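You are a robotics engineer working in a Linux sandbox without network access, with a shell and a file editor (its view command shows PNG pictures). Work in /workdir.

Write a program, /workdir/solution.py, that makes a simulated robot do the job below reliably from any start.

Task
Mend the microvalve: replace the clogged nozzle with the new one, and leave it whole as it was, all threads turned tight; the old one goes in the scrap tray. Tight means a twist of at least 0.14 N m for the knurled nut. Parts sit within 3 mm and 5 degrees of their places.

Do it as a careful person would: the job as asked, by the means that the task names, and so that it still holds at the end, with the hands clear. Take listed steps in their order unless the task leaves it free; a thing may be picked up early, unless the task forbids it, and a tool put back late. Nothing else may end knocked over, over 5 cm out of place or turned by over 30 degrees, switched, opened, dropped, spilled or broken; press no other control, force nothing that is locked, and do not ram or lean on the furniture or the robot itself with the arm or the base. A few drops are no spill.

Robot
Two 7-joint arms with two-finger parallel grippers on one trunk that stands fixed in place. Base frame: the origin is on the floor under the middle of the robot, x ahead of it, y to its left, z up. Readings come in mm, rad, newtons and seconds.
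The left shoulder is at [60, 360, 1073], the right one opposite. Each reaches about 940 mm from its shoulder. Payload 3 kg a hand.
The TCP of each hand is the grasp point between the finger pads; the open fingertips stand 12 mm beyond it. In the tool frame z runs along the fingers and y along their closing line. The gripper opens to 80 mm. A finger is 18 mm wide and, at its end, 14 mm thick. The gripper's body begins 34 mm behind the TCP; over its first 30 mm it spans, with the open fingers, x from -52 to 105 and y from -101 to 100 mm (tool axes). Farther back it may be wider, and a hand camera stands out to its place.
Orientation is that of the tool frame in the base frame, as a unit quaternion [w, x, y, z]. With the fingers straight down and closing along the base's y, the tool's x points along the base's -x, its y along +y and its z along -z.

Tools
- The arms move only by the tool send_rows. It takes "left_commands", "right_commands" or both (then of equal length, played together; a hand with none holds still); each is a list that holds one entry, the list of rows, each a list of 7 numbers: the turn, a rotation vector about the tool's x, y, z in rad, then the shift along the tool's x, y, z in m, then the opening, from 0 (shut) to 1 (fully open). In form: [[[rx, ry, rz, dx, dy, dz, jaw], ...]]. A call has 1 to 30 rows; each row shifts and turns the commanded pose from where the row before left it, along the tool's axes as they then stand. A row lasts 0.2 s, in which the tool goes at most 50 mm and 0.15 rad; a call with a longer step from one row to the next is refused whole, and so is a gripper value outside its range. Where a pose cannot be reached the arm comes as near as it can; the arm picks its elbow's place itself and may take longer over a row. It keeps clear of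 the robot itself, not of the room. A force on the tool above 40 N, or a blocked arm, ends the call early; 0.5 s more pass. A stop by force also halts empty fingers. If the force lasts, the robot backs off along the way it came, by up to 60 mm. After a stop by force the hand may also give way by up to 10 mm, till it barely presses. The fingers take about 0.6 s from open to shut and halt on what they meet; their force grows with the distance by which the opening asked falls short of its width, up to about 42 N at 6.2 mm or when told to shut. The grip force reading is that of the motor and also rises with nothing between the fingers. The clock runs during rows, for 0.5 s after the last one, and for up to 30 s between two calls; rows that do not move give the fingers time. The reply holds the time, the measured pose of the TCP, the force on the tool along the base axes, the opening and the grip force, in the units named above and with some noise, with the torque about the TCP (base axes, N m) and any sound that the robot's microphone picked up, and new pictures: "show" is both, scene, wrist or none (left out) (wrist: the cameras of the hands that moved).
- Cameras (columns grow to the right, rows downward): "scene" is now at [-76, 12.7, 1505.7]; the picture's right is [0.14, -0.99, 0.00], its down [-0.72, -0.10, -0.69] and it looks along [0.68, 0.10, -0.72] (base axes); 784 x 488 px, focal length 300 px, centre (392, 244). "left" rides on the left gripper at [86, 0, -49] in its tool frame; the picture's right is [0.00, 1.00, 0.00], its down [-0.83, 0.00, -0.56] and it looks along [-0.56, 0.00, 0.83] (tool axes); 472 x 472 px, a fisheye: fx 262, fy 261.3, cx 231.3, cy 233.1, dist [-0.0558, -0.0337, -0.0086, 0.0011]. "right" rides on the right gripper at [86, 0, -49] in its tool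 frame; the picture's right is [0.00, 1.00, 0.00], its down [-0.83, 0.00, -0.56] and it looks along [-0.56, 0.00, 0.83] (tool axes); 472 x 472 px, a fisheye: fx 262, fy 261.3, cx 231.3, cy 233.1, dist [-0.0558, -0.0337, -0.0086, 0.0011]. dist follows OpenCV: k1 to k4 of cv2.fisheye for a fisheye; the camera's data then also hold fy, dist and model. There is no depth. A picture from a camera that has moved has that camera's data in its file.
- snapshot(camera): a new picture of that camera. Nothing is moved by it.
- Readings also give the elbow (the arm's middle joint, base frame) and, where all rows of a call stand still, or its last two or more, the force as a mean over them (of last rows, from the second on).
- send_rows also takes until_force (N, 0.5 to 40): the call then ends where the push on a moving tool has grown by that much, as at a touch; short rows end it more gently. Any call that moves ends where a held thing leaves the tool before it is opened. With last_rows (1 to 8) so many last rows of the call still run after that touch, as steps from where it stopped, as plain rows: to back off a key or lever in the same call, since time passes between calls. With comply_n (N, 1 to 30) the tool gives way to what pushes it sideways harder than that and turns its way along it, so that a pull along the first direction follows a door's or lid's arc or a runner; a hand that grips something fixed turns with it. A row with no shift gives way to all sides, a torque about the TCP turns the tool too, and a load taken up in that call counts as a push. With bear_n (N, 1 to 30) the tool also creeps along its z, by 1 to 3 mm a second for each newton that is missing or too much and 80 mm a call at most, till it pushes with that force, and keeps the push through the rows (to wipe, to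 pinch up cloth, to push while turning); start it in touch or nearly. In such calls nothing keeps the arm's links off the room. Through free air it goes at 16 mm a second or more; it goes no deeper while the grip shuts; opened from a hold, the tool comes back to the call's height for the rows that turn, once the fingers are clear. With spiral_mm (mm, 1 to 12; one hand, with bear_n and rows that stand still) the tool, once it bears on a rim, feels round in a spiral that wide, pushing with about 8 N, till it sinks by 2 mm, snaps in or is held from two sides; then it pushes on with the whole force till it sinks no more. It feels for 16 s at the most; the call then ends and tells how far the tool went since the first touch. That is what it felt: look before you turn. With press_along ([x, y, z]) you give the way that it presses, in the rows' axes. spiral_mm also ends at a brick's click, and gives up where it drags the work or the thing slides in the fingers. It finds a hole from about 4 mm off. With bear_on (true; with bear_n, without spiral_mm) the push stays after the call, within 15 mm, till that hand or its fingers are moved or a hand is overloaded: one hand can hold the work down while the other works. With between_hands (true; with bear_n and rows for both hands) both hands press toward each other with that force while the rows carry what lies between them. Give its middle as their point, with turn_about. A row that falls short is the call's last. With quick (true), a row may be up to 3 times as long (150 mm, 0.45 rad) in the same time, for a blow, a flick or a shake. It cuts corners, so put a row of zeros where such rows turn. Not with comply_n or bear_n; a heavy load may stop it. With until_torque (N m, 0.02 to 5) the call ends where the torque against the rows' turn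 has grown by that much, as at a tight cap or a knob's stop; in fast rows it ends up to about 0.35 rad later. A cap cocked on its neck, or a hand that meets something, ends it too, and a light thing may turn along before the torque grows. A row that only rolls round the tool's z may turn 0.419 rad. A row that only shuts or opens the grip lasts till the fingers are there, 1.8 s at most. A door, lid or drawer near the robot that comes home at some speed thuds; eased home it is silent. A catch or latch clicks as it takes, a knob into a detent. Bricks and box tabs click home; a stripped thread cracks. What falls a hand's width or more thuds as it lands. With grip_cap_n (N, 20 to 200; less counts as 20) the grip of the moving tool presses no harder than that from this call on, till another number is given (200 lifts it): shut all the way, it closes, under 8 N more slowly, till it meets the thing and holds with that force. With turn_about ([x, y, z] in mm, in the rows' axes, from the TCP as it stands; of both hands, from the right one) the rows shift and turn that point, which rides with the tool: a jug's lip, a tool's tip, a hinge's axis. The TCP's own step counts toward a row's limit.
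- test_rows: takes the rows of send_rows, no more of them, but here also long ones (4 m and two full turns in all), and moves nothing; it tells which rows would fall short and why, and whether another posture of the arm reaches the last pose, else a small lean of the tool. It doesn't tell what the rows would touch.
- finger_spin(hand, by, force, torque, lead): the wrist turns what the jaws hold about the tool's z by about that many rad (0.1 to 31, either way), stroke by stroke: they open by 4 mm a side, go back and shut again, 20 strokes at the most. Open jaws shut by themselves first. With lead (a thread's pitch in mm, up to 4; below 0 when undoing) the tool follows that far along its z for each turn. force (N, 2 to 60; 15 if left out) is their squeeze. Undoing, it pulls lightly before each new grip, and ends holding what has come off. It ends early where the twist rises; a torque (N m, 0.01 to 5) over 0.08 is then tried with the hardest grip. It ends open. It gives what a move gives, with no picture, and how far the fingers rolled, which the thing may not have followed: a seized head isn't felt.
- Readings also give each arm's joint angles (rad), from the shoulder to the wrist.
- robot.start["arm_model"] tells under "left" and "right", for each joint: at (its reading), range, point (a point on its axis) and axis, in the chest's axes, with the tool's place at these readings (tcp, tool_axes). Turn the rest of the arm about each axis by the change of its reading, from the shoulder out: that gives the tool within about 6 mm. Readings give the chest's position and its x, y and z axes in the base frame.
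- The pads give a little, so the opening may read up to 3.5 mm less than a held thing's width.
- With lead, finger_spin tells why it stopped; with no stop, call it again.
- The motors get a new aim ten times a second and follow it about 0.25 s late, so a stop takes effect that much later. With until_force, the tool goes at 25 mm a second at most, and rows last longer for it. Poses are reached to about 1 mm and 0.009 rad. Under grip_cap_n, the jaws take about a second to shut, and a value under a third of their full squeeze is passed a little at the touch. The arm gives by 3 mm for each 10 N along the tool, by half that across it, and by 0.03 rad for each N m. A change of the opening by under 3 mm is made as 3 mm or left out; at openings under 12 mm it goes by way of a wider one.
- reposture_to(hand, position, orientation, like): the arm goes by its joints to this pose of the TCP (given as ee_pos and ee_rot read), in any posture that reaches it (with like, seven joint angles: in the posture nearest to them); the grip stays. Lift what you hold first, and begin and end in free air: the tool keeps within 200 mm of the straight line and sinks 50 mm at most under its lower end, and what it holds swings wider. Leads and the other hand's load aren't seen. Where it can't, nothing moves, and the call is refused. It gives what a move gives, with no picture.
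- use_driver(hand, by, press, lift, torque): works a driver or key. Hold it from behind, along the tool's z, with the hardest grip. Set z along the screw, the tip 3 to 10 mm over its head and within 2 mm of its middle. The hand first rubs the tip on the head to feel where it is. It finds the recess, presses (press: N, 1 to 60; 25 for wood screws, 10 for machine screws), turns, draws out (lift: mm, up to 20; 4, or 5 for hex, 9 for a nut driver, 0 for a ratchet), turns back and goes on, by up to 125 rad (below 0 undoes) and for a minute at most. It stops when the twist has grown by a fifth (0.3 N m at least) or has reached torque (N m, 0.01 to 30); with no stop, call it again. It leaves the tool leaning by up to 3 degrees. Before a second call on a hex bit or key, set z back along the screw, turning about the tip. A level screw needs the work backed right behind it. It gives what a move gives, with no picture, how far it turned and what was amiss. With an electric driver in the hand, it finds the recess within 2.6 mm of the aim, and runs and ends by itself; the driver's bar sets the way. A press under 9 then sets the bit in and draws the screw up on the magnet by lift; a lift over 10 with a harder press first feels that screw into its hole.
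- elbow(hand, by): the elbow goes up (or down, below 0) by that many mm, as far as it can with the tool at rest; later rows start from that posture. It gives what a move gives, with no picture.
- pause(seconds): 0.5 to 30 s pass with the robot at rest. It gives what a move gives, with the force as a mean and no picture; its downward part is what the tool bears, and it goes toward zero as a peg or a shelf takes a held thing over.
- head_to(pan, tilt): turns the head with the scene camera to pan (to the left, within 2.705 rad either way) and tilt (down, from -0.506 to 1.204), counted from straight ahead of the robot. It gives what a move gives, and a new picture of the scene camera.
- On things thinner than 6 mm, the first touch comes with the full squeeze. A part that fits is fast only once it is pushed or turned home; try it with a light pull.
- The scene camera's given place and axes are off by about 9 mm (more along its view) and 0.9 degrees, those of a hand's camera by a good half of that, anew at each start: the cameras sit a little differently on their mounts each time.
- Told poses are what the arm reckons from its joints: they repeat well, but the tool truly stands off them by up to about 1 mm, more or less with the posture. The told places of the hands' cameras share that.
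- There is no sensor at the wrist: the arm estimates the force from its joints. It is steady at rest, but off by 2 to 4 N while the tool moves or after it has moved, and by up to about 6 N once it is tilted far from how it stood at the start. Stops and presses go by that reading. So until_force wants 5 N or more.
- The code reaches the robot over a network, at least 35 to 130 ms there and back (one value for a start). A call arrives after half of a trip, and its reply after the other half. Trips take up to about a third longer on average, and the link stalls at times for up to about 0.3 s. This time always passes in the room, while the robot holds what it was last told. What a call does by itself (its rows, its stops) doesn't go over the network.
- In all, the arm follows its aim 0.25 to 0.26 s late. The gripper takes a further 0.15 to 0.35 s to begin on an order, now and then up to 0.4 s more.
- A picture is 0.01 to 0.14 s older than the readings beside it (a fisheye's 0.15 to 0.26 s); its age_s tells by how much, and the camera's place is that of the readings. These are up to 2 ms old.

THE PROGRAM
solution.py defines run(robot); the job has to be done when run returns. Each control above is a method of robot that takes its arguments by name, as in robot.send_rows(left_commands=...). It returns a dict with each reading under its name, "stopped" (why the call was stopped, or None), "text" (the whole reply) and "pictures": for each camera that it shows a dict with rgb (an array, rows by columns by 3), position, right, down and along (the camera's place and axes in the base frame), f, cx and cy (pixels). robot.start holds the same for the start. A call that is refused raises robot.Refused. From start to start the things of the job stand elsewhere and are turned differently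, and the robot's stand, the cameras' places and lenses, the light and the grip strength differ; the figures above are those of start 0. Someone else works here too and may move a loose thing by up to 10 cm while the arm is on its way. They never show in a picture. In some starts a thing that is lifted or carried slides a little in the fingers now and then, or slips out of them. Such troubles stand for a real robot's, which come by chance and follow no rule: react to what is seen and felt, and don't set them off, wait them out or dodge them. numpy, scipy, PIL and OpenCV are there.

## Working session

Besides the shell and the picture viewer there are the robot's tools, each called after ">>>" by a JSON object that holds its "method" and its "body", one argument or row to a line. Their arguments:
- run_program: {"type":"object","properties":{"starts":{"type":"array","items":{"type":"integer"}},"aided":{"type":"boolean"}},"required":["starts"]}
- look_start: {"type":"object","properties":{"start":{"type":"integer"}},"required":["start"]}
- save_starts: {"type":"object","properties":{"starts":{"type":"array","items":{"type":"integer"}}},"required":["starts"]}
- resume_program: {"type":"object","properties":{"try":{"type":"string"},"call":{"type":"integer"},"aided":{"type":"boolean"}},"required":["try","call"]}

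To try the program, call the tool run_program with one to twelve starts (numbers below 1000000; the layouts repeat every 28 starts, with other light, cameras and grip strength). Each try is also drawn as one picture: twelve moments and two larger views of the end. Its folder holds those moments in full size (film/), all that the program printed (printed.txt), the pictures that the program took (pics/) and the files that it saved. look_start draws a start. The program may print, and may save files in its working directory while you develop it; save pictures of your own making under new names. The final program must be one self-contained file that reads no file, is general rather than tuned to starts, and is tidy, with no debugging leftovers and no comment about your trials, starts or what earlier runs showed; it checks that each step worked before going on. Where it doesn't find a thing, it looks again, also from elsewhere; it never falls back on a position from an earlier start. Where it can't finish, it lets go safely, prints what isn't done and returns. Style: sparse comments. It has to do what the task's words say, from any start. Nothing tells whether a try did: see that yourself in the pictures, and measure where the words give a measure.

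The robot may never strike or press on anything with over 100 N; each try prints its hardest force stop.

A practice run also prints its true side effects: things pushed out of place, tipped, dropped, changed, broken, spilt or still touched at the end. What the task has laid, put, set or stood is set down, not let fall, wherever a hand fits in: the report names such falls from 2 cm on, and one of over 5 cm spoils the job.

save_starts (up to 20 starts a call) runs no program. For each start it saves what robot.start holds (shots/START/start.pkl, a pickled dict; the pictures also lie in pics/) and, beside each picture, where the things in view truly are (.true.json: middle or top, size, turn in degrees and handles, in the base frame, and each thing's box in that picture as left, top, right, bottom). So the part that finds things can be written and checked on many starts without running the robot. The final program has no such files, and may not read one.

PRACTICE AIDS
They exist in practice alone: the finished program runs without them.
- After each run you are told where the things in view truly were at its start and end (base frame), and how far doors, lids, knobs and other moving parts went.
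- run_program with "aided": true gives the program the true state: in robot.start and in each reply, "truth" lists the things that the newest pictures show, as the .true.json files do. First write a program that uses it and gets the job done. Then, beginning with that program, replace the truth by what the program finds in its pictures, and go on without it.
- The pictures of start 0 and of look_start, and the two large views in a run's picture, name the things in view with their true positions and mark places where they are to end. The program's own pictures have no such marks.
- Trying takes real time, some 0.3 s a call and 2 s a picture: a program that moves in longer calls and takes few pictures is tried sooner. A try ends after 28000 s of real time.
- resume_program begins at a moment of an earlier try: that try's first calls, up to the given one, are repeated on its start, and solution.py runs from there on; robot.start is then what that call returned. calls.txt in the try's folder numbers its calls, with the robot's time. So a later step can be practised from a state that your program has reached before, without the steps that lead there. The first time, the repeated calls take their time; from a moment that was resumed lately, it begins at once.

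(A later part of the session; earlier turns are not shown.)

```bash
cd /workdir && cat src/50_cell.py src/60_finding.py
```

```text
# ---------------------------------------------------------------- the work cell

HOVER, OVERHEAD = 40.0, 300.0


class Cell:
    """What is known of the bench, and moving the hands about it."""

    def __init__(self, robot):
        self.robot = robot
        self.arms = [Arm(robot, 'left'), Arm(robot, 'right')]
        self.main = self.active = self.bench = None
        self.leaflet = NOTHING
        self.hood = Part('hood', HOOD, (0, 0, 82))
        self.nuts = [Part('nut', NUT, (s * STUD_OFFSET, 0, 92)) for s in (-1, 1)]
        self.plate = Part('heater plate', PLATE, (0, 0, 80.5))
        self.old = Part('clogged nozzle', OLD_NOZZLE, (0, 0, 80.5))
        self.new = Part('new nozzle', NEW_NOZZLE, (0, 0, 80.5), fitted=False)
        self.tray = Part('scrap tray', TRAY)
        self.parts = [self.hood, *self.nuts, self.plate, self.old, self.new, self.tray]

    @property
    def level(self):
        return self.bench[2, 3]

    def uprights(self, without=None):
        boxes = (VALVE + PEGS).at(self.bench) + self.leaflet
        for part in self.parts:
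            if part is not without and part not in [arm.load for arm in self.arms]:
                boxes += part.boxes
        return boxes

    def obstacles(self, without=None):
        return self.uprights(without) + SUPPORTS.at(self.bench)

    def floor_under(self, point):
        floors = SUPPORTS.at(self.bench) + self.tray.boxes
        return self.level + 200 - floors.hit(np.array([*point[:2], self.level + 200]), -Z[None])[0]

    def on_bench(self, point):
        return all(low < c < high for c, (low, high) in zip(apply(inv(self.bench), point), BENCH_AREA))

    def rest_pose(self, arm):
        return pose(arm.shoulder + [280, arm.sign * 80, 50], hand_axes(0))

    def withdraw(self, arm):
        goal = self.rest_pose(arm)
        if self.bench is None:
            arm.go(shifted(arm.aim, Z * max(0, goal[2, 3] - arm.aim[2, 3])), goal)
        elif np.linalg.norm(arm.T[:3, 3] - goal[:3, 3]) > 20:
            self.travel(arm, goal)

    def route(self, arm, start, goal, margin):
        """The lowest up, across and down way that keeps the margin."""
        body, obstacles = arm.body(), self.obstacles()
        lowest = max(start[2, 3], goal[2, 3])
        for z in np.arange(lowest, max(lowest + 1, self.level + 380), 15):
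            up, over = shifted(start, Z * (z - start[2, 3])), shifted(goal, Z * (z - goal[2, 3]))
            across = np.array(arm.line(up, over, 12))
            upright = np.array(arm.line(start, up, 12) + arm.line(over, goal, 12))
            at_ends = body.clearance([start, goal], obstacles).min()
            if (min(arm.leeway(across).min(), arm.leeway(upright).min()) > min(0, arm.leeway(start)) - 4
                    and body.clearance(across, obstacles).min() >= margin
                    and body.clearance(upright, obstacles).min() >= min(margin, at_ends) - 2):
                return [up, over, goal]
        return None

    def way(self, arm, goal, *beyond):
        """Stops to the goal that keep clear and that the arm can follow, also to the poses beyond."""
        near = unit((arm.shoulder - self.bench[:3, 3]) * [1, 1, 0])
        via = pose(self.bench[:3, 3] + 70 * near + Z * 230, hand_axes(bearing(-near)))
        for margin, goals in ((14, [goal]), (6, [goal]), (6, [via, goal])):
            legs = [self.route(arm, a, b, margin) for a, b in zip([arm.aim, *goals], goals)]
            if all(legs) and arm.reaches(sum(legs, []) + list(beyond)):
                return sum(legs, [])
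        return None

    def travel(self, arm, goal):
        """False if the hand lost its load or was stopped on the way."""
        stops = self.way(arm, goal) or self.route(arm, arm.aim, goal, 2)
        if not stops:
            raise Trouble('there is no clear way for the hand')
        return arm.go(*stops)

    def look(self, arm, point, ranges=(130, 170, 220, 290), earlier=(), without=None, face=None):
        """A picture of the point from a clear place, at an angle to the earlier views or onto a face."""
        options = []
        for heading, pitch, aside, distance in itertools.product(range(0, 360, 15), (-15, 0, 15, 30), (12, 34), ranges):
            R = hand_axes(heading, pitch)
            sight = R @ turn(-Y * aside) @ Z
            cost = (distance - ranges[0]) / 5 + abs(pitch) / 1.5 + abs(aside + pitch - 34) / 4
            cost += sum(max(0, 48 - angle_between(sight, point - view.eye)) * 1.5 for view in earlier)
            if face is not None:
                cost += 3 * max(0, angle_between(-sight, face) - 45)
            options.append((cost, pose(point - distance * sight - R @ CAMERA, R)))
        costs, poses = map(np.array, zip(*options))
        costs += np.abs(arm.wrist(poses)[1] - arm.wrist(arm.aim)[1]) / 15
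        fine = arm.leeway(poses) > 4
        costs, poses = costs[fine], poses[fine]
        costs[arm.body().clearance(poses, self.obstacles()) < 14] = np.inf
        screens, marks = self.uprights(without), point + np.vstack([ring(12, -6, 4), [0, 0, 10]])
        for i in np.argsort(costs)[:300]:
            eye = apply(poses[i], CAMERA)
            costs[i] += 20 * np.sum(screens.hit(eye, unit(marks - eye)) < np.linalg.norm(marks - eye, axis=1) - 8)
        for i in np.argsort(costs)[:10]:
            stops = np.isfinite(costs[i]) and self.way(arm, poses[i])
            if stops and arm.go(*stops):
                return arm.view()
        raise Trouble('the hand camera cannot be brought there')


class Finder(Cell):
    """Finding the valve and the loose things."""

    def hood_guesses(self, view):
        guesses = []
        for blob in view.blobs((view.yellow < -0.19) & (view.red < -0.14), least=40):
            point = view.on_level(blob.mean(0), USUAL_BENCH_HEIGHT + self.hood.seat[2, 3])
            area = len(blob) * (np.linalg.norm(point - view.eye) / view.lens['f']) ** 2
            if 1200 < area < 12000 and np.linalg.norm(point[:2]) < 1000:
                guesses.append(point)
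        return sorted(guesses, key=lambda p: np.linalg.norm(p[:2]))

    def overhead_pair(self, arm, point):
        """Two pictures from above everything, a sideways step apart."""
        heading = bearing(point * [1, 1, 0])
        R, views = hand_axes(heading, 5), []
        for side in (arm.sign, -arm.sign):
            T = pose([*(point + turn(Z * heading) @ [-90, 70 * side, 0])[:2], USUAL_BENCH_HEIGHT + OVERHEAD + 20], R)
            while arm.wrist(T)[0] > STRETCH - 15:
                T = shifted(T, 10 * unit((arm.shoulder - T[:3, 3]) * [1, 1, 0]))
            if not (self.travel(arm, T) if self.bench is not None else arm.go(T)):
                raise Trouble('the arm was stopped on its way')
            views.append(arm.view())
        return views

    def mask(self, part, view):
        """The pixels of the part's colour, but for those on other things like it."""
        mask = part.shape.colour(view)
        if part in (self.old, self.new):
            other = self.old.boxes + self.tray.boxes if part is self.new else self.new.boxes
            pixels = np.argwhere(mask)
            depth = (BRASS_FITTING.at(self.bench) + other).hit(view.eye, view.rays(pixels[:, ::-1]), 3.0)
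            mask[tuple(pixels[np.isfinite(depth)].T)] = False
        return mask

    def patch_at(self, part, view, point):
        """The largest patch of the part's colour about the point's place in the picture."""
        mask, sight = part.shape.colour(view), point - view.eye
        pixels = np.argwhere(mask)
        rays = view.rays(pixels[:, ::-1])
        mask[tuple(pixels[np.linalg.norm(np.cross(rays, sight), axis=1) > 1.6 * part.shape.radius].T)] = False
        pixel, span = view.project(point), part.shape.radius * view.lens['f'] / np.linalg.norm(sight)
        blobs = [b for b in view.blobs(mask, least=25) if np.linalg.norm(b - pixel, axis=1).min() < 0.5 * span]
        return max(blobs, key=len, default=None)

    def rim(self, shape, view, blob, screens=NOTHING, depth=np.inf, about=None):
        """The outline points that are not hidden and lie near the shape at the pose given."""
        pixels = view.outline(blob, shape.tint)
        rays = view.rays(pixels)
        keep = (screens.hit(view.eye, rays, 2.0) >= depth) & np.isinf(view.fingers.hit(view.eye, rays, 1.5))
        if about is not None and keep.any():
            keep &= np.abs(off_silhouette(shape.pieces, about, view.T, view.own_rays(pixels))) < 0.35 * shape.radius + 3
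        return view, pixels[keep]

    def hood_rims(self, views, point):
        blobs = [(view, self.patch_at(self.hood, view, point)) for view in views]
        rims = [self.rim(HOOD, view, blob) for view, blob in blobs if blob is not None]
        return [rim for rim in rims if len(rim[1]) > 30]

    def place_valve(self, hood):
        yaw = bearing(hood[:3, 0])
        if turn(Z * yaw)[:2, 1] @ hood[:2, 3] < 0:
            yaw += 180
        self.bench = pose(hood[:3, 3], turn(Z * yaw)) @ inv(self.hood.seat)
        for part in self.parts:
            if part.fitted:
                part.T = self.bench @ part.seat

    def find_valve(self):
        """Returns the arm that found it and its two overhead pictures."""
        for arm in self.arms:
            self.withdraw(arm)
        pan, tilt = self.robot.start['head pan, tilt']
        for aside in (0, 0.5, -0.5):
            view = View(self.robot.head_to(pan=pan + aside, tilt=tilt)['pictures']['scene'])
            for point in self.hood_guesses(view)[:3]:
                arm = self.active = self.nearer_arm(point + [0, -55, 0])
                views = self.overhead_pair(arm, point)
                rims = self.hood_rims(views, point)
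                if len(rims) == 2:
                    point, _ = crossing(*(a for v, pixels in rims for a in (v.eye, v.rays(pixels.mean(0)))))
                    fits = [fit_pose(HOOD.pieces, pose(point, turn(Z * yaw)), rims, sliding(30, 40) + [[0, 0, 20, 0, 0, 0]])
                            for yaw in range(0, 180, 45)]
                    hood, match = max(fits, key=lambda f: f[1])
                    if match > 0.5:
                        self.place_valve(hood)
                        return arm, views
                self.withdraw(arm)
        raise Trouble('the valve was not found')

    def nearer_arm(self, point):
        return min(self.arms, key=lambda arm: np.linalg.norm(point - arm.shoulder))

    def adjust_mount(self, arm, rims, height_known):
        """Fits the camera's seat on the hand and the hood's pose to several views."""
        rays = [(view.told, view.own_rays(pixels)) for view, pixels in rims]
        spread = np.array([4, 4, 8, 0.5, 0.5, 0.5, 20, 20, 0.01 if height_known else 10, 0.01, 0.01, 10])

        def misses(x):
            mount, hood = nudged(np.eye(4), x[:6]), nudged(self.hood.T, x[6:])
            return [off_silhouette(HOOD.pieces, hood, told @ mount, own) * 150 / np.linalg.norm((hood - told)[:3, 3])
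                    for told, own in rays]

        x = np.zeros(12)
        for scale in (3.0, 0.4):
            x = least_squares(lambda x: np.concatenate([x / spread] + [0.4 * softened(m / scale) for m in misses(x)]),
                              x, method='lm', xtol=1e-5, ftol=1e-5).x
        if np.median(np.abs(np.concatenate(misses(x)))) > 0.6:
            return False
        arm.mount, self.hood.T = nudged(np.eye(4), x[:6]), nudged(self.hood.T, x[6:])
        return True

    def touch_top(self, arm, point, heading):
        """The height of what lies under the shut fingers near the point."""
        touch = pose(point + Z * FINGERTIP, hand_axes(heading))
        self.travel(arm, shifted(touch, Z * 25))
        if arm.opening > 0:
            arm.jaws(0.0)
        arm.go(shifted(touch, Z * 10))
        felt = arm.feel(shifted(touch, -Z * 10))
        height = arm.T[2, 3] - FINGERTIP - 0.5
        arm.go(shifted(touch, Z * 25))
        return height if felt else None

    def calibrate(self, arm, views=()):
        """Looks at the hood from several sides. On the valve it also gives the valve's exact place."""
        on_valve, close = self.hood.fitted and arm is self.main, []
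        for count in range(1, 8):
            close.append(self.look(arm, self.hood.middle, (150, 190, 240), close[-3:], self.hood))
            rims = self.hood_rims([*views, *close], self.hood.middle)
            if count >= 4 and len(rims) >= 4 and self.adjust_mount(arm, rims, not on_valve):
                break
        else:
            raise Trouble('the hand camera could not be calibrated')
        if on_valve:
            self.place_valve(self.hood.T)
            top = self.touch_top(arm, apply(self.hood.T, Z * HOOD.top), self.work_heading(arm)[0])
            arm.jaws(FULL_OPENING)
            if top is None:
                raise Trouble('the hood is not where it was seen')
            self.hood.T[2, 3] = top - HOOD.top
            self.adjust_mount(arm, rims, True)
            self.place_valve(self.hood.T)
        arm.calibrated = True

    def work_heading(self, arm):
        """The heading along the valve that leaves the arm most leeway at the nuts, and that leeway."""
        options = []
        for heading in bearing(self.bench[:3, 0]) + np.array([0, 180]):
            poses = np.array([pose(apply(self.bench, nut.seat[:3, 3] + Z * 10), hand_axes(heading + a))
                              for nut in self.nuts for a in (-55, 0, 55)])
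            options.append((arm.leeway(poses).min(), -abs(arm.wrist(poses[1])[1]), heading))
        leeway, _, heading = max(options)
        return heading, leeway

    def measure_leaflet(self, views):
        points = apply(inv(self.bench), printed_points(*views))
        points = points[(points[:, 1] > 60) & (np.abs(points[:, :2]).max(1) < 500)
                        & (points[:, 2] > 15) & (points[:, 2] < OVERHEAD)]
        terms, best = np.column_stack([np.ones(len(points)), points[:, 0], points[:, 2]]), np.zeros(0, bool)
        for trio in np.random.default_rng(0).integers(0, max(1, len(points)), (300 * (len(points) > 9), 3)):
            plane = np.linalg.lstsq(terms[trio], points[trio, 1], rcond=None)[0]
            near = np.abs(terms @ plane - points[:, 1]) < 4
            if near.sum() > best.sum() and 0 < plane[2] < 1.2:
                best = near
        if best.sum() < 10:
            return False
        foot, askew, slope = np.linalg.lstsq(terms[best], points[best, 1], rcond=None)[0]
        along, normal = unit(np.array([1, askew, 0])), unit(np.array([-askew, 1, -slope]))
        face = pose((0, foot, 0), np.column_stack([along, normal, np.cross(along, normal)]))
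        extent = apply(inv(face), points[best])[:, 0]
        self.leaflet = Boxes.spanning((extent.min() - 70, extent.max() + 70, 0, 60, 0, 320)).at(self.bench @ face)
        return True

    def use(self, arm):
        if self.active is not arm:
            self.withdraw(self.active)
            self.active = arm
        if not arm.calibrated:
            if not self.hood.fitted:
                self.overhead_pair(arm, self.hood.middle)
            self.calibrate(arm)
        return arm

    def sightings(self, part, view):
        """Places where the picture shows something like the part, each with its pixels."""
        shape, found = part.shape, []
        for blob in view.blobs(self.mask(part, view)):
            point = view.on_level(blob.mean(0), self.level + 0.8 * shape.top)
            distance = np.linalg.norm(point - view.eye)
            if (self.on_bench(point) and view.inside(blob.mean(0))
                    and shape.area[0] < len(blob) * (distance / view.lens['f']) ** 2 < shape.area[1]
                    and self.leaflet.hit(view.eye, unit(point - view.eye)[None])[0] > distance - 10):
                found.append((point, blob))
        return found

    def nearest_sighting(self, part, view, near, within):
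        """The sighting whose line of sight passes nearest to that place."""
        found = [(np.linalg.norm(np.cross(unit(point - view.eye), near - view.eye)), point, blob)
                 for point, blob in self.sightings(part, view)]
        distance, point, blob = min(found, key=lambda f: f[0], default=(np.inf, None, None))
        return (point, blob) if distance < within else None

    def shows(self, part, view, points):
        """Which of the points are in the picture and not behind other known things."""
        sight = points - view.eye
        shown = view.inside(view.project(points))
        depth = (self.uprights(part) + view.fingers).hit(view.eye, unit(sight[shown]), 2.0)
        shown[shown] = depth > np.linalg.norm(sight[shown], axis=1) + 6
        return shown

    def nut_at(self, views, near, step):
        """The match and the pose of a nut resting about there, with any side up."""
        floors = {round(self.floor_under(point), 1) for point in near + ring(7, 0, 4)}
        turns = [np.eye(3), turn(X * 180)] + [turn(Z * a) @ turn(Y * 90) for a in np.arange(0, 360, 20 * step)]
        guesses = [pose([*near[:2], floor + NUT.below(R)], R) for floor in floors for R in turns]
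        return fit_nut(views, guesses, square(10, step))

    def nut_sightings(self, nut, view):
        """The likeliest places of a nut: where edges of all directions crowd on the bench, and fit one."""
        us, vs = (np.arange(low, high, 2.0) for low, high in BENCH_AREA)
        grid = apply(self.bench, lattice(us, vs, [9]))
        pixels, shown = view.project(grid), self.shows(nut, view, grid) & (np.linalg.norm(grid - view.eye, axis=1) < 380)
        a, b, strength = (cv2.GaussianBlur((view.sample(cv2.GaussianBlur(image, (0, 0), 1), pixels) * shown)
                                           .reshape(len(us), -1), (0, 0), 3) for image in view.edges)
        rough = strength - np.hypot(a, b)
        peaks = np.flatnonzero((rough == cv2.dilate(rough, np.ones((9, 9)))) & (rough > 0.3))
        screws, found = SUPPORTS.at(self.bench).corners(), []
        for i in peaks[np.argsort(-rough.flat[peaks])][:12]:
            match, T = self.nut_at([view], grid[i], 1.25)
            likeness = match * rough.flat[i] - 0.1 * (np.linalg.norm(screws - T[:3, 3], axis=1).min() < 20)
            found.append((likeness, T[:3, 3]))
        return [point for likeness, point in sorted(found, key=lambda f: -f[0]) if likeness > 0.09]

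    def part_rim(self, part, view, point, blob, about=None):
        return self.rim(part.shape, view, blob, self.uprights(part), np.linalg.norm(point - view.eye) + 5, about)

    def fit_resting(self, part, rims, point):
        """The best pose on the floor there, with any side up, or else a free one."""
        shape = part.shape
        floor = self.level if part is self.tray else self.floor_under(point)
        fits = []
        for up in (Z, Y, X)[:len(shape.rests)]:
            for yaw in range(0, 360 if len(shape.pieces) > 1 else 180, 45):
                R = turn(Z * yaw) @ swing(up, Z)
                fits.append(fit_pose(shape.pieces, pose([*point[:2], floor + shape.below(R)], R), rims, sliding(20, 40)))
            fits.sort(key=lambda f: -f[1])
            if fits[0][1] > 0.8:
                return fits[0]
        T, match = fits[0]
        if len(rims) > 1 and part is not self.tray:
            free, better = max((fit_pose(shape.pieces, pose(point, start[:3, :3]), rims, np.diag([10, 10, 10, 40, 40, 40]))
                                for start, _ in fits[:8]), key=lambda f: f[1])
            if better > match + 0.08 and (angle_between(free[2, :3], T[2, :3]) > 8 or abs(free[2, 3] - T[2, 3]) > 2.5):
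                return free, better
        return T, match

    def measure(self, part, views, near):
        """The match and the pose of a loose part about that place, from views of it."""
        shape = part.shape
        if shape is NUT:
            views = [view for view in views if self.shows(part, view, near[None] + Z * 5)[0]]
            if len(views) < 3:
                return 0, None
            T = self.nut_at(views, near, 0.8)[1]
            return fit_nut(views, [nudged(T, [0, 0, 0, 0, 0, a]) for a in range(-8, 9, 4)], square(1, 0.25))
        seen = [(view, *s) for view in views for s in [self.nearest_sighting(part, view, near, shape.radius + 50)] if s][-2:]
        if len(seen) < min(2, len(views)):
            return 0, None
        point = seen[0][1]
        if len(seen) > 1:
            point, miss = crossing(*(a for view, _, blob in seen for a in (view.eye, view.rays(blob.mean(0)))))
            if miss > 0.4 * shape.radius + 2 or not -5 < point[2] - self.level < 125:
                return 0, None
        rims = [rim for rim in (self.part_rim(part, view, point, blob) for view, _, blob in seen) if len(rim[1]) > 10]
        if not rims:
            return 0, None
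        T, match = self.fit_resting(part, rims, point)
        if len(shape.pieces) == 1:
            last = np.eye(4) if part.T is None else part.T
            alike = [T @ np.diag([a, b, a * b, 1]) for a in (1, -1) for b in (1, -1)]
            T = max(alike, key=lambda S: 9 * S[2, 2] + np.sum(S[:3, :3] * last[:3, :3]))
        return match, T

    def confirm(self, part, view):
        """Refines the part's pose from one picture. False if it isn't about where it was."""
        shape, middle = part.shape, part.middle
        if shape is NUT:
            match, T = fit_nut([view], [part.T], square(5, 0.25))
            found = match > (0.25 if part.T[2, 2] > 0.9 else 0.17)
        else:
            blob = self.patch_at(part, view, middle)
            rim = () if blob is None else self.part_rim(part, view, middle, blob, part.T)
            if not rim or len(rim[1]) < 12:
                return False
            T, match = fit_pose(shape.pieces, part.T, [rim], sliding(4, 10))
            found = match > 0.5
        if found and np.linalg.norm(T[:3, 3] - middle) < 5:
            part.T = T
            return True
        return False

    def darkest(self, arm, end):
        """How dark the hood's face toward that end of its z gets."""
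        face = apply(self.hood.T, lattice(range(-38, 39, 2), range(-12, 13, 2), [end * HOOD.top]))
        view = self.look(arm, face.mean(0), (170, 220, 290), face=end * self.hood.T[:3, 2])
        return np.percentile(view.sample(view.level, view.project(face)), 5)

    def find_opening(self, arm):
        """Tells the hood's open side by touch if it stands, or by the dark inside if it has tumbled over."""
        hood, flipped = self.hood, False
        if hood.T[2, 2] > 0.98:
            top = apply(hood.T, Z * HOOD.top)
            heading = max(bearing(hood.T[:3, 0]) + np.array([-90, 90]), key=lambda h: arm.leeway(pose(top, hand_axes(h))))
            flipped = self.touch_top(arm, top, heading) is None
        elif hood.tumbled:
            flipped = self.darkest(arm, 1) < self.darkest(arm, -1)
        hood.T, hood.tumbled = hood.T @ np.diag([1, -1, -1, 1]) if flipped else hood.T, False

    def close_look(self, part, point, earlier):
        ranges = (130, 170, 220, 290) if part.shape.radius < 30 else (200, 240, 290)
        return self.look(self.use(self.arm_for(point)), point, ranges, earlier[-2:], part)

    def inspect(self, part, near, views):
        """Looks at that place from more sides; the best match and pose of the part there."""
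        best = 0, None
        for count in range(4):
            views = [*views, self.close_look(part, near, views)]
            if len(views) > 1:
                best = max(best, self.measure(part, views, near), key=lambda f: f[0])
            if best[0] > part.shape.certain or (count > 1 and best[0] < 0.55 * part.shape.certain):
                break
        return best

    def note_tray(self, views):
        for point, _ in self.sightings(self.tray, views[0]) + self.sightings(self.tray, views[-1]):
            match, T = self.measure(self.tray, views, point)
            if match > 0.35:
                self.tray.T = T
                return

    def search_views(self, part):
        """Pictures of where the part was last, then of all the bench; and whether each is a close one."""
        views = []
        for _ in range(0 if part.T is None else 2):
            views.append(self.close_look(part, part.middle, views))
            yield views[-1], True
        places = apply(self.bench, [(u, v, 10) for u, v in ((0, -100), (190, -10), (-190, -60), (0, 100), (210, -150), (-200, 90))])
        for point in sorted(places, key=lambda p: 0 if part.T is None else np.linalg.norm(p - part.middle)):
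            views = []
            for _ in range(2):
                views.append(self.look(self.use(self.arm_for(point)), point, (240, 300), views, part))
                if part is not self.tray and not self.confirm(self.tray, views[-1]):
                    self.note_tray(views[-1:])
                yield views[-1], False

    def locate(self, part):
        """Finds a loose part and measures how it lies."""
        tried, best = [], (0, None)
        for view, close in self.search_views(part):
            spots = self.nut_sightings(part, view) if part.shape is NUT else [p for p, _ in self.sightings(part, view)]
            for spot in [s for s in spots[:3] if all(np.linalg.norm(s - t) > 18 for t in tried)][:2]:
                tried.append(spot)
                near = close and np.linalg.norm(spot - view.eye) < 170 + 2 * part.shape.radius
                best = max(best, self.inspect(part, spot, [view] * bool(near)), key=lambda f: f[0])
                if best[0] > part.shape.certain:
                    break
            if best[0] > part.shape.certain:
                break
        if best[0] < 0.55 * part.shape.certain:
            raise Trouble(f'the {part.name} was not found')
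        part.T, part.lost = best[1], False
        if part is self.hood:
            self.find_opening(self.use(self.arm_for(part.middle)))

    def arm_for(self, point):
        """The main arm, unless the place is out of its reach."""
        if self.main.wrist(pose(point + Z * 10, FINGERS_DOWN))[0] < STRETCH + 60:
            return self.main
        return self.nearer_arm(point)

    def survey(self):
        arm, views = self.find_valve()
        self.main = arm
        if self.work_heading(arm)[1] < 10:
            self.main = max(self.arms, key=lambda a: self.work_heading(a)[1])
        if self.main is not arm:
            self.withdraw(arm)
            arm = self.active = self.main
            views = self.overhead_pair(arm, self.hood.middle)
        if not self.measure_leaflet(views):
            self.leaflet = Boxes.spanning((-350, 350, 120, 200, 0, OVERHEAD)).at(self.bench)
        self.note_tray(views)
        self.calibrate(arm, views)
        self.measure_leaflet(views)
        self.note_tray(views)
        if self.tray.T is None:
            self.locate(self.tray)
        for point, _ in self.sightings(self.new, views[0]):
            if self.nearest_sighting(self.new, views[1], point, 12):
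                self.new.T, self.new.lost = pose(point), True
        if self.new.T is None:
            self.locate(self.new)
```

```bash
cd /workdir && cat src/70_handling.py
```

```text
GRASP_PITCHES, PLACE_PITCHES = np.arange(-50, 31, 5), np.arange(-75, 31, 5)
REGRIP = 45.0
Grasp = namedtuple('Grasp', 'tool opening grip hold')


def stances(shape, holds):
    """For each hold, the cost of setting the thing down at each pitch of the hand."""
    axes = np.array([hand_axes(0, pitch) for pitch in PLACE_PITCHES])
    up = axes[:, 2] @ holds[:, :3, :3]
    costs = [REGRIP * regrips + 0.7 * lean + 150 * (lean > tolerance)
             for side, tolerance, regrips in shape.rests for lean in [angle_between(up, side)]]
    height = -(up @ shape.corners.T).min(-1) - holds[:, :3, 3] @ axes[:, 2].T
    return np.min(costs, 0) + np.abs(PLACE_PITCHES) / 4 + 8 * np.maximum(0, reach_under(axes) + 0.6 - height)


def tools_about(points, heading, floor):
    """Tool poses with that heading all about the points, and their pitches."""
    ahead, centre = turn(Z * heading) @ X, points.mean(0) * [1, 1, 0]
    length = np.abs((points - centre) @ ahead).max() + 6
    tools, pitches = [], []
    for pitch in GRASP_PITCHES:
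        axes = hand_axes(heading, pitch)
        lowest = floor + 1 + reach_under(axes)
        for along, z in itertools.product(np.linspace(-length, length, 9),
                                          np.linspace(lowest, max(lowest, points[:, 2].max() + 10), 7)):
            tools.append(pose(centre + along * ahead + z * Z, axes))
            pitches.append(pitch)
    return np.array(tools), np.array(pitches)


def on_pads(points, holds):
    """How deep each point of a thing held so lies within the pads' outline."""
    x, _, z = np.moveaxis(points @ holds[:, :3, :3].transpose(0, 2, 1) + holds[:, None, :3, 3], -1, 0)
    return np.min([9 - np.abs(x), FINGERTIP - z, z + 10], 0)


class Handler(Finder):
    """Picking up and setting down loose things."""

    def fitting_grasps(self, part):
        """Grasps of an upright part with which it can go onto the valve."""
        shape = part.shape
        if angle_between(part.T[:3, 2], Z) < 5:
            upright = pose(part.middle, swing(part.T[:3, 2], Z) @ part.T[:3, :3])
            holds = [shape.hold @ pose(R=turn(Z * a)) for a in range(0, 360, min(shape.symmetry, 180))]
            holds = np.array([hold for hold in holds if self.seat_pose(part, hold) is not None]).reshape(-1, 4, 4)
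            width = shape.grips[0].width
            yield shape.grips[0], width, np.zeros(len(holds)), upright @ inv(holds), holds

    def other_grasps(self, part):
        """Grasps of a part as it lies, by grip and heading, with the cost of setting it down after them."""
        shape, R = part.shape, part.T[:3, :3]
        for grip in shape.grips:
            point = apply(part.T, grip.points.mean(0))
            base = bearing(R @ grip.axes[0]) if grip.axes else bearing(R[:, 0 if abs(R[2, 2]) > 0.95 else 2])
            for heading in base + np.arange(0, 360, 15):
                across = turn(Z * heading) @ Y
                axis = R @ grip.axes[0] if grip.axes else unit(across - R[:, 2] * (across @ R[:, 2]))
                axis = axis * np.sign(axis @ across)
                miss = angle_between(axis, across)
                if miss > grip.slack:
                    continue
                settled = pose(point, swing(axis, across)) @ pose(part.middle - point, R)
                tools, pitches = tools_about(apply(settled, grip.points), heading, self.floor_under(point))
                holds = inv(tools) @ settled
                bite = np.sort(on_pads(grip.points, holds))[:, -3]
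                keep = (bite > 2) & (on_pads(grip.avoid, holds).max(1, initial=-9) < -1.5)
                if keep.any():
                    costs = (REGRIP / 2 + miss / 2 + np.abs(pitches) / 3 + 3 * np.maximum(0, 6 - bite)
                             + np.linalg.norm(holds[:, :3, 3], axis=1) / 6 + 4 * shape.grips.index(grip))[keep]
                    width = 2 * np.abs((apply(part.T, shape.corners) - point) @ across).max()
                    yield grip, width, costs + stances(shape, holds[keep]).min(1), tools[keep], holds[keep]

    def choose_grasp(self, part, failed):
        """The best arm and grasp, shunning the tool poses that failed."""
        obstacles, best = self.obstacles(part), (np.inf, None, None)
        for family in (self.fitting_grasps, self.other_grasps):
            for (grip, width, costs, tools, holds), arm, spare in itertools.product(family(part), self.arms, (14, 7)):
                leeway = np.minimum(arm.leeway(tools), arm.leeway(shifted(tools, Z * HOVER)))
                costs = costs + 14 - spare + np.maximum(0, 15 - leeway) + np.abs(arm.wrist(tools)[1] + 30) / 40
                costs += REGRIP * 1.5 * (arm is not self.main)
                for old in failed:
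                    costs += 25 * (np.abs(tools[:, :3, :3] - old[:3, :3]).max((1, 2)) < 0.25)
                keep = np.flatnonzero((leeway > 0) & (costs < best[0]))
                if len(keep) and width + spare <= FULL_OPENING:
                    hand = PALM + fingers(width + spare)
                    gaps = np.array([hand.clearance(shifted(tools[keep], Z * z), obstacles, 7) for z in (0, 5, 18, HOVER)])
                    clear = (gaps.min(0) > 0.5) & (PALM.clearance(tools[keep], part.boxes, 7) > 4)
                    costs = np.where(clear, costs[keep] + 9 * np.maximum(0, 6 - gaps[1:].min(0)), np.inf)
                    if costs.min() < best[0]:
                        i = keep[costs.argmin()]
                        best = costs.min(), arm, Grasp(tools[i], width + spare, grip, holds[i])
            if best[0] < REGRIP / 2:
                break
        if best[1] is None:
            raise Trouble(f'no hand can take hold of the {part.name} where it lies')
        return best[1:]

    def seat_pose(self, part, hold):
        """The tool pose that puts the part, held so, in its place on the valve."""
        arm, shape = self.main, part.shape
        if shape is NUT:
            R = hand_axes(self.work_heading(arm)[0])
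            return pose(apply(self.bench, part.seat[:3, 3]) - R @ hold[:3, 3], R)
        tools = np.array([self.bench @ part.seat @ pose(R=turn(Z * a)) @ inv(hold) for a in range(0, 360, shape.symmetry)])
        room = (PALM + fingers(shape.grips[0].width + 8)).clearance(shifted(tools, Z * 4), VALVE.at(self.bench))
        costs = np.where((arm.leeway(tools) > 0) & (room > 2), np.abs(arm.wrist(tools)[1] + 30), np.inf)
        return tools[costs.argmin()] if np.isfinite(costs.min()) else None

    def ready(self, arm):
        """Whether the arm holds its load so that it can go onto the valve."""
        shape = arm.load.shape
        return (arm is self.main and arm.grip is shape.grips[0] and angle_between(arm.hold[:3, 2], -Z) < 4
                and np.linalg.norm((arm.hold - shape.hold)[:3, 3]) < 6 and self.seat_pose(arm.load, arm.hold) is not None)

    def above(self, part, tool, spare):
        """The tool pose raised till the fingertips are that far over the part."""
        top = apply(part.T, part.shape.corners)[:, 2].max()
        return shifted(tool, Z * (top + spare + reach_under(tool) - tool[2, 3]))

    def hover(self, part, tool):
        return max(shifted(tool, Z * HOVER), self.above(part, tool, 10), key=lambda T: T[2, 3])

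    def take(self, arm, part, grasp):
        """From above the part: goes down and shuts the jaws on it."""
        tool = grasp.tool
        arm.go(self.above(part, tool, 5), exact=True)
        blocked = all(arm.feel(tool, force) and arm.T[2, 3] > tool[2, 3] + 2 for force in (7, 9))
        if blocked or not (arm.go(tool) and arm.grasp(grasp.grip)):
            arm.jaws(grasp.opening)
            arm.go(self.hover(part, tool))
            return False
        arm.load, arm.grip, arm.hold = part, grasp.grip, inv(arm.T) @ tool @ grasp.hold
        arm.hold[1, 3] = grasp.hold[1, 3]
        return True

    def lift(self, arm, height):
        """Raises the load; lets go of it if it sticks."""
        part, start = arm.load, arm.aim
        was = start @ arm.hold
        if arm.play(arm.line(start, shifted(start, Z * height), 8)) or not self.carrying(arm):
            return self.carrying(arm)
        arm.go(start)
        self.let_go(arm)
        part.T = was
        return False

    def carrying(self, arm):
        """Whether the load is still in the jaws; if not, it is taken to lie under them."""
        part = arm.load
        if part and not arm.holds(arm.grip):
            part.T = arm.T @ arm.hold
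            part.T[2, 3] = self.level + part.shape.top
            part.lost, part.tumbled, part.fitted, arm.load = True, True, False, None
        return arm.load is not None

    def pick_up(self, part):
        """Returns the arm that holds the part."""
        failed = []
        for _ in range(9):
            for arm in self.arms:
                if arm.load is part and self.carrying(arm):
                    return self.use(arm)
            if part.lost:
                self.locate(part)
            arm, grasp = self.choose_grasp(part, failed)
            part.lost = not arm.calibrated
            self.use(arm).opening = grasp.opening
            if part.lost:
                continue
            planned, stops = part.T, self.way(arm, self.hover(part, grasp.tool), grasp.tool)
            if not stops:
                failed.append(grasp.tool)
                continue
            if arm.go(*stops) and self.in_place(part, arm):
                grasp = grasp._replace(tool=part.T @ inv(planned) @ grasp.tool)
                if self.take(arm, part, grasp) and self.lift(arm, 24):
                    return arm
                failed += [] if part.lost else [grasp.tool]
            part.lost = True
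        raise Trouble(f'the {part.name} could not be picked up')

    def in_place(self, part, arm):
        """Checks the part's place from where the hand is, unless it is hidden from there."""
        view, marks = arm.view(), part.middle + ring(6, 0, 6)
        hidden = self.uprights(part).hit(view.eye, unit(marks - view.eye)) < np.linalg.norm(marks - view.eye, axis=1) - 5
        return self.confirm(part, view) or hidden.any()

    def check_hold(self, arm):
        """Measures how the load has slid in the jaws, if the picture shows it well."""
        view, part, expected = arm.view(), arm.load, arm.T @ arm.hold
        x, y, z = arm.T[:3, :3].T
        if part.shape is NUT:
            match, found = fit_nut([view], [expected], np.arange(-1, 8, 0.25)[:, None] * z)
            arm.hold = inv(arm.T) @ found if match > 0.25 else arm.hold
            return
        blob = self.patch_at(part, view, expected[:3, 3])
        rim = () if blob is None else self.rim(part.shape, view, blob, about=expected)
        if rim and len(rim[1]) >= 12:
            freedom = [[*x, 0, 0, 0], [*y * 0.5, 0, 0, 0], [*z * 3, 0, 0, 0], [0, 0, 0, *y * 2]]
            found, match = fit_pose(part.shape.pieces, expected, [rim], freedom)
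            if match > 0.5:
                arm.hold = inv(arm.T) @ shifted(found, -y * ((found - expected)[:3, 3] @ y))

    def free_spots(self, arm, reachers):
        """Places on the bare bench for the arm's load, with costs; the reachers must get there too."""
        shape, grid = arm.load.shape, lattice(range(-270, 281, 20), range(-190, 71, 20), [0])
        spots, from_valve = apply(self.bench, grid), np.linalg.norm(grid, axis=1)
        floors = Boxes(SUPPORTS.T[1:], SUPPORTS.half[1:]).at(self.bench)
        room = (self.uprights(arm.load) + floors).distance(spots) - shape.radius
        costs = 1.5 * np.maximum(0, 40 - room) + from_valve / 10 + np.maximum(0, 120 - from_valve)
        costs += np.maximum(0, -150 - grid[:, 1]) / 2 + np.maximum(0, TRUNK + 90 - spots[:, 0])
        for other, apart in ((self.new, 90 + shape.radius * 1.5), (self.hood, 100)):
            if other is not arm.load and other.T is not None and not other.fitted:
                costs += np.maximum(0, apart - np.linalg.norm((spots - other.middle)[:, :2], axis=1))
        for other in reachers:
            stretch = other.wrist(np.array([pose(spot + Z * 15, FINGERS_DOWN) for spot in spots]))[0]
            costs += 2 * np.maximum(0, stretch - STRETCH + 40)
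        keep = np.argsort(np.where(room > 8, costs, np.inf))[:50]
        return [(costs[i], spots[i]) for i in keep if room[i] > 8]

    def choose_placing(self, arm, spots):
        """The tool pose that sets the load down on one of the spots, or None."""
        shape, options = arm.load.shape, []
        stance = stances(shape, arm.hold[None])[0]
        toward = unit((self.main.shoulder - self.bench[:3, 3]) * [1, 1, 0])
        for i, heading in itertools.product(np.argsort(stance)[:6], bearing(self.bench[:3, 0]) + np.arange(0, 360, 15)):
            R = hand_axes(heading, PLACE_PITCHES[i])
            held = pose(R=R) @ arm.hold
            offset = Z * max(0, reach_under(R) + 0.6 - shape.below(held[:3, :3]) + held[2, 3])
            offset += Z * shape.below(held[:3, :3]) - held[:3, 3]
            cost = stance[i] - 10 * (held[:3, 2] @ toward) * (abs(held[2, 2]) < 0.5)
            options += [(cost + extra, pose(spot + offset, R)) for extra, spot in spots]
        if not options:
            return None
        costs, tools = map(np.array, zip(*options))
        leeway = np.minimum(arm.leeway(tools), arm.leeway(shifted(tools, Z * HOVER)))
        costs += np.maximum(0, 20 - leeway) + np.abs(arm.wrist(tools)[1] - arm.wrist(arm.aim)[1]) / 12
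        order = np.argsort(np.where(leeway > 2, costs, np.inf))[:min(3000, np.sum(leeway > 2))]
        hand, tools = PALM + fingers(arm.grip.width + 14), tools[order]
        costs = costs[order] + 3 * (14 - hand.clearance(shifted(tools, Z * 6), self.uprights(arm.load), 14))
        costs[hand.clearance(tools, self.obstacles(arm.load), 4) < 0.3] = np.inf
        for _ in range(8):
            if not np.isfinite(costs).any():
                break
            tool = tools[costs.argmin()]
            if self.way(arm, shifted(tool, Z * 25), tool):
                return tool
            costs += 20 * (np.abs(tools[:, :3, :3] - tool[:3, :3]).max((1, 2)) < 0.4)
        return None

    def let_go(self, arm):
        part = arm.load
        part.T, arm.load = arm.T @ arm.hold, None
        arm.jaws(arm.grip.width + (8 if part.fitted else 14))
        arm.go(self.hover(part, arm.aim))

    def set_down(self, arm, tool):
        """Lowers the load till it touches and lets go. False if it was lost on the way."""
        part = arm.load
        if self.travel(arm, shifted(tool, Z * 25)):
            for force in (6, 9):
                if not arm.feel(shifted(tool, -Z * 8), force) or arm.T[2, 3] < tool[2, 3] + 3:
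                    break
        elif self.carrying(arm):
            arm.go(shifted(arm.aim, Z * 30))
            return False
        if not self.carrying(arm):
            return False
        regripped = not self.ready(arm)
        self.let_go(arm)
        R = part.T[:3, :3]
        side = max((rest[0] for rest in part.shape.rests), key=lambda up: up @ R[2])
        R = swing(R @ side, Z) @ R
        part.T = pose([*part.middle[:2], self.floor_under(part.middle) + part.shape.below(R)], R)
        part.lost = regripped or not self.in_place(part, arm)
        return True

    def put_aside(self, arm, reachers=None):
        tool = self.choose_placing(arm, self.free_spots(arm, reachers or [self.main]))
        if tool is None:
            raise Trouble(f'there is no room to set the {arm.load.name} down')
        return self.set_down(arm, tool)

    def park(self, part):
        """Sets a part down out of the way, or sees that it has fallen where it does no harm."""
        for _ in range(5):
            if part.lost:
                self.locate(part)
                corners = apply(inv(self.bench) @ part.T, part.shape.corners)
                if corners[:, 2].max() < 60 or np.linalg.norm(corners[:, :2], axis=1).min() > 150:
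                    return
            if self.put_aside(self.pick_up(part)) and not part.lost:
                return
        raise Trouble(f'the {part.name} could not be set aside')
```

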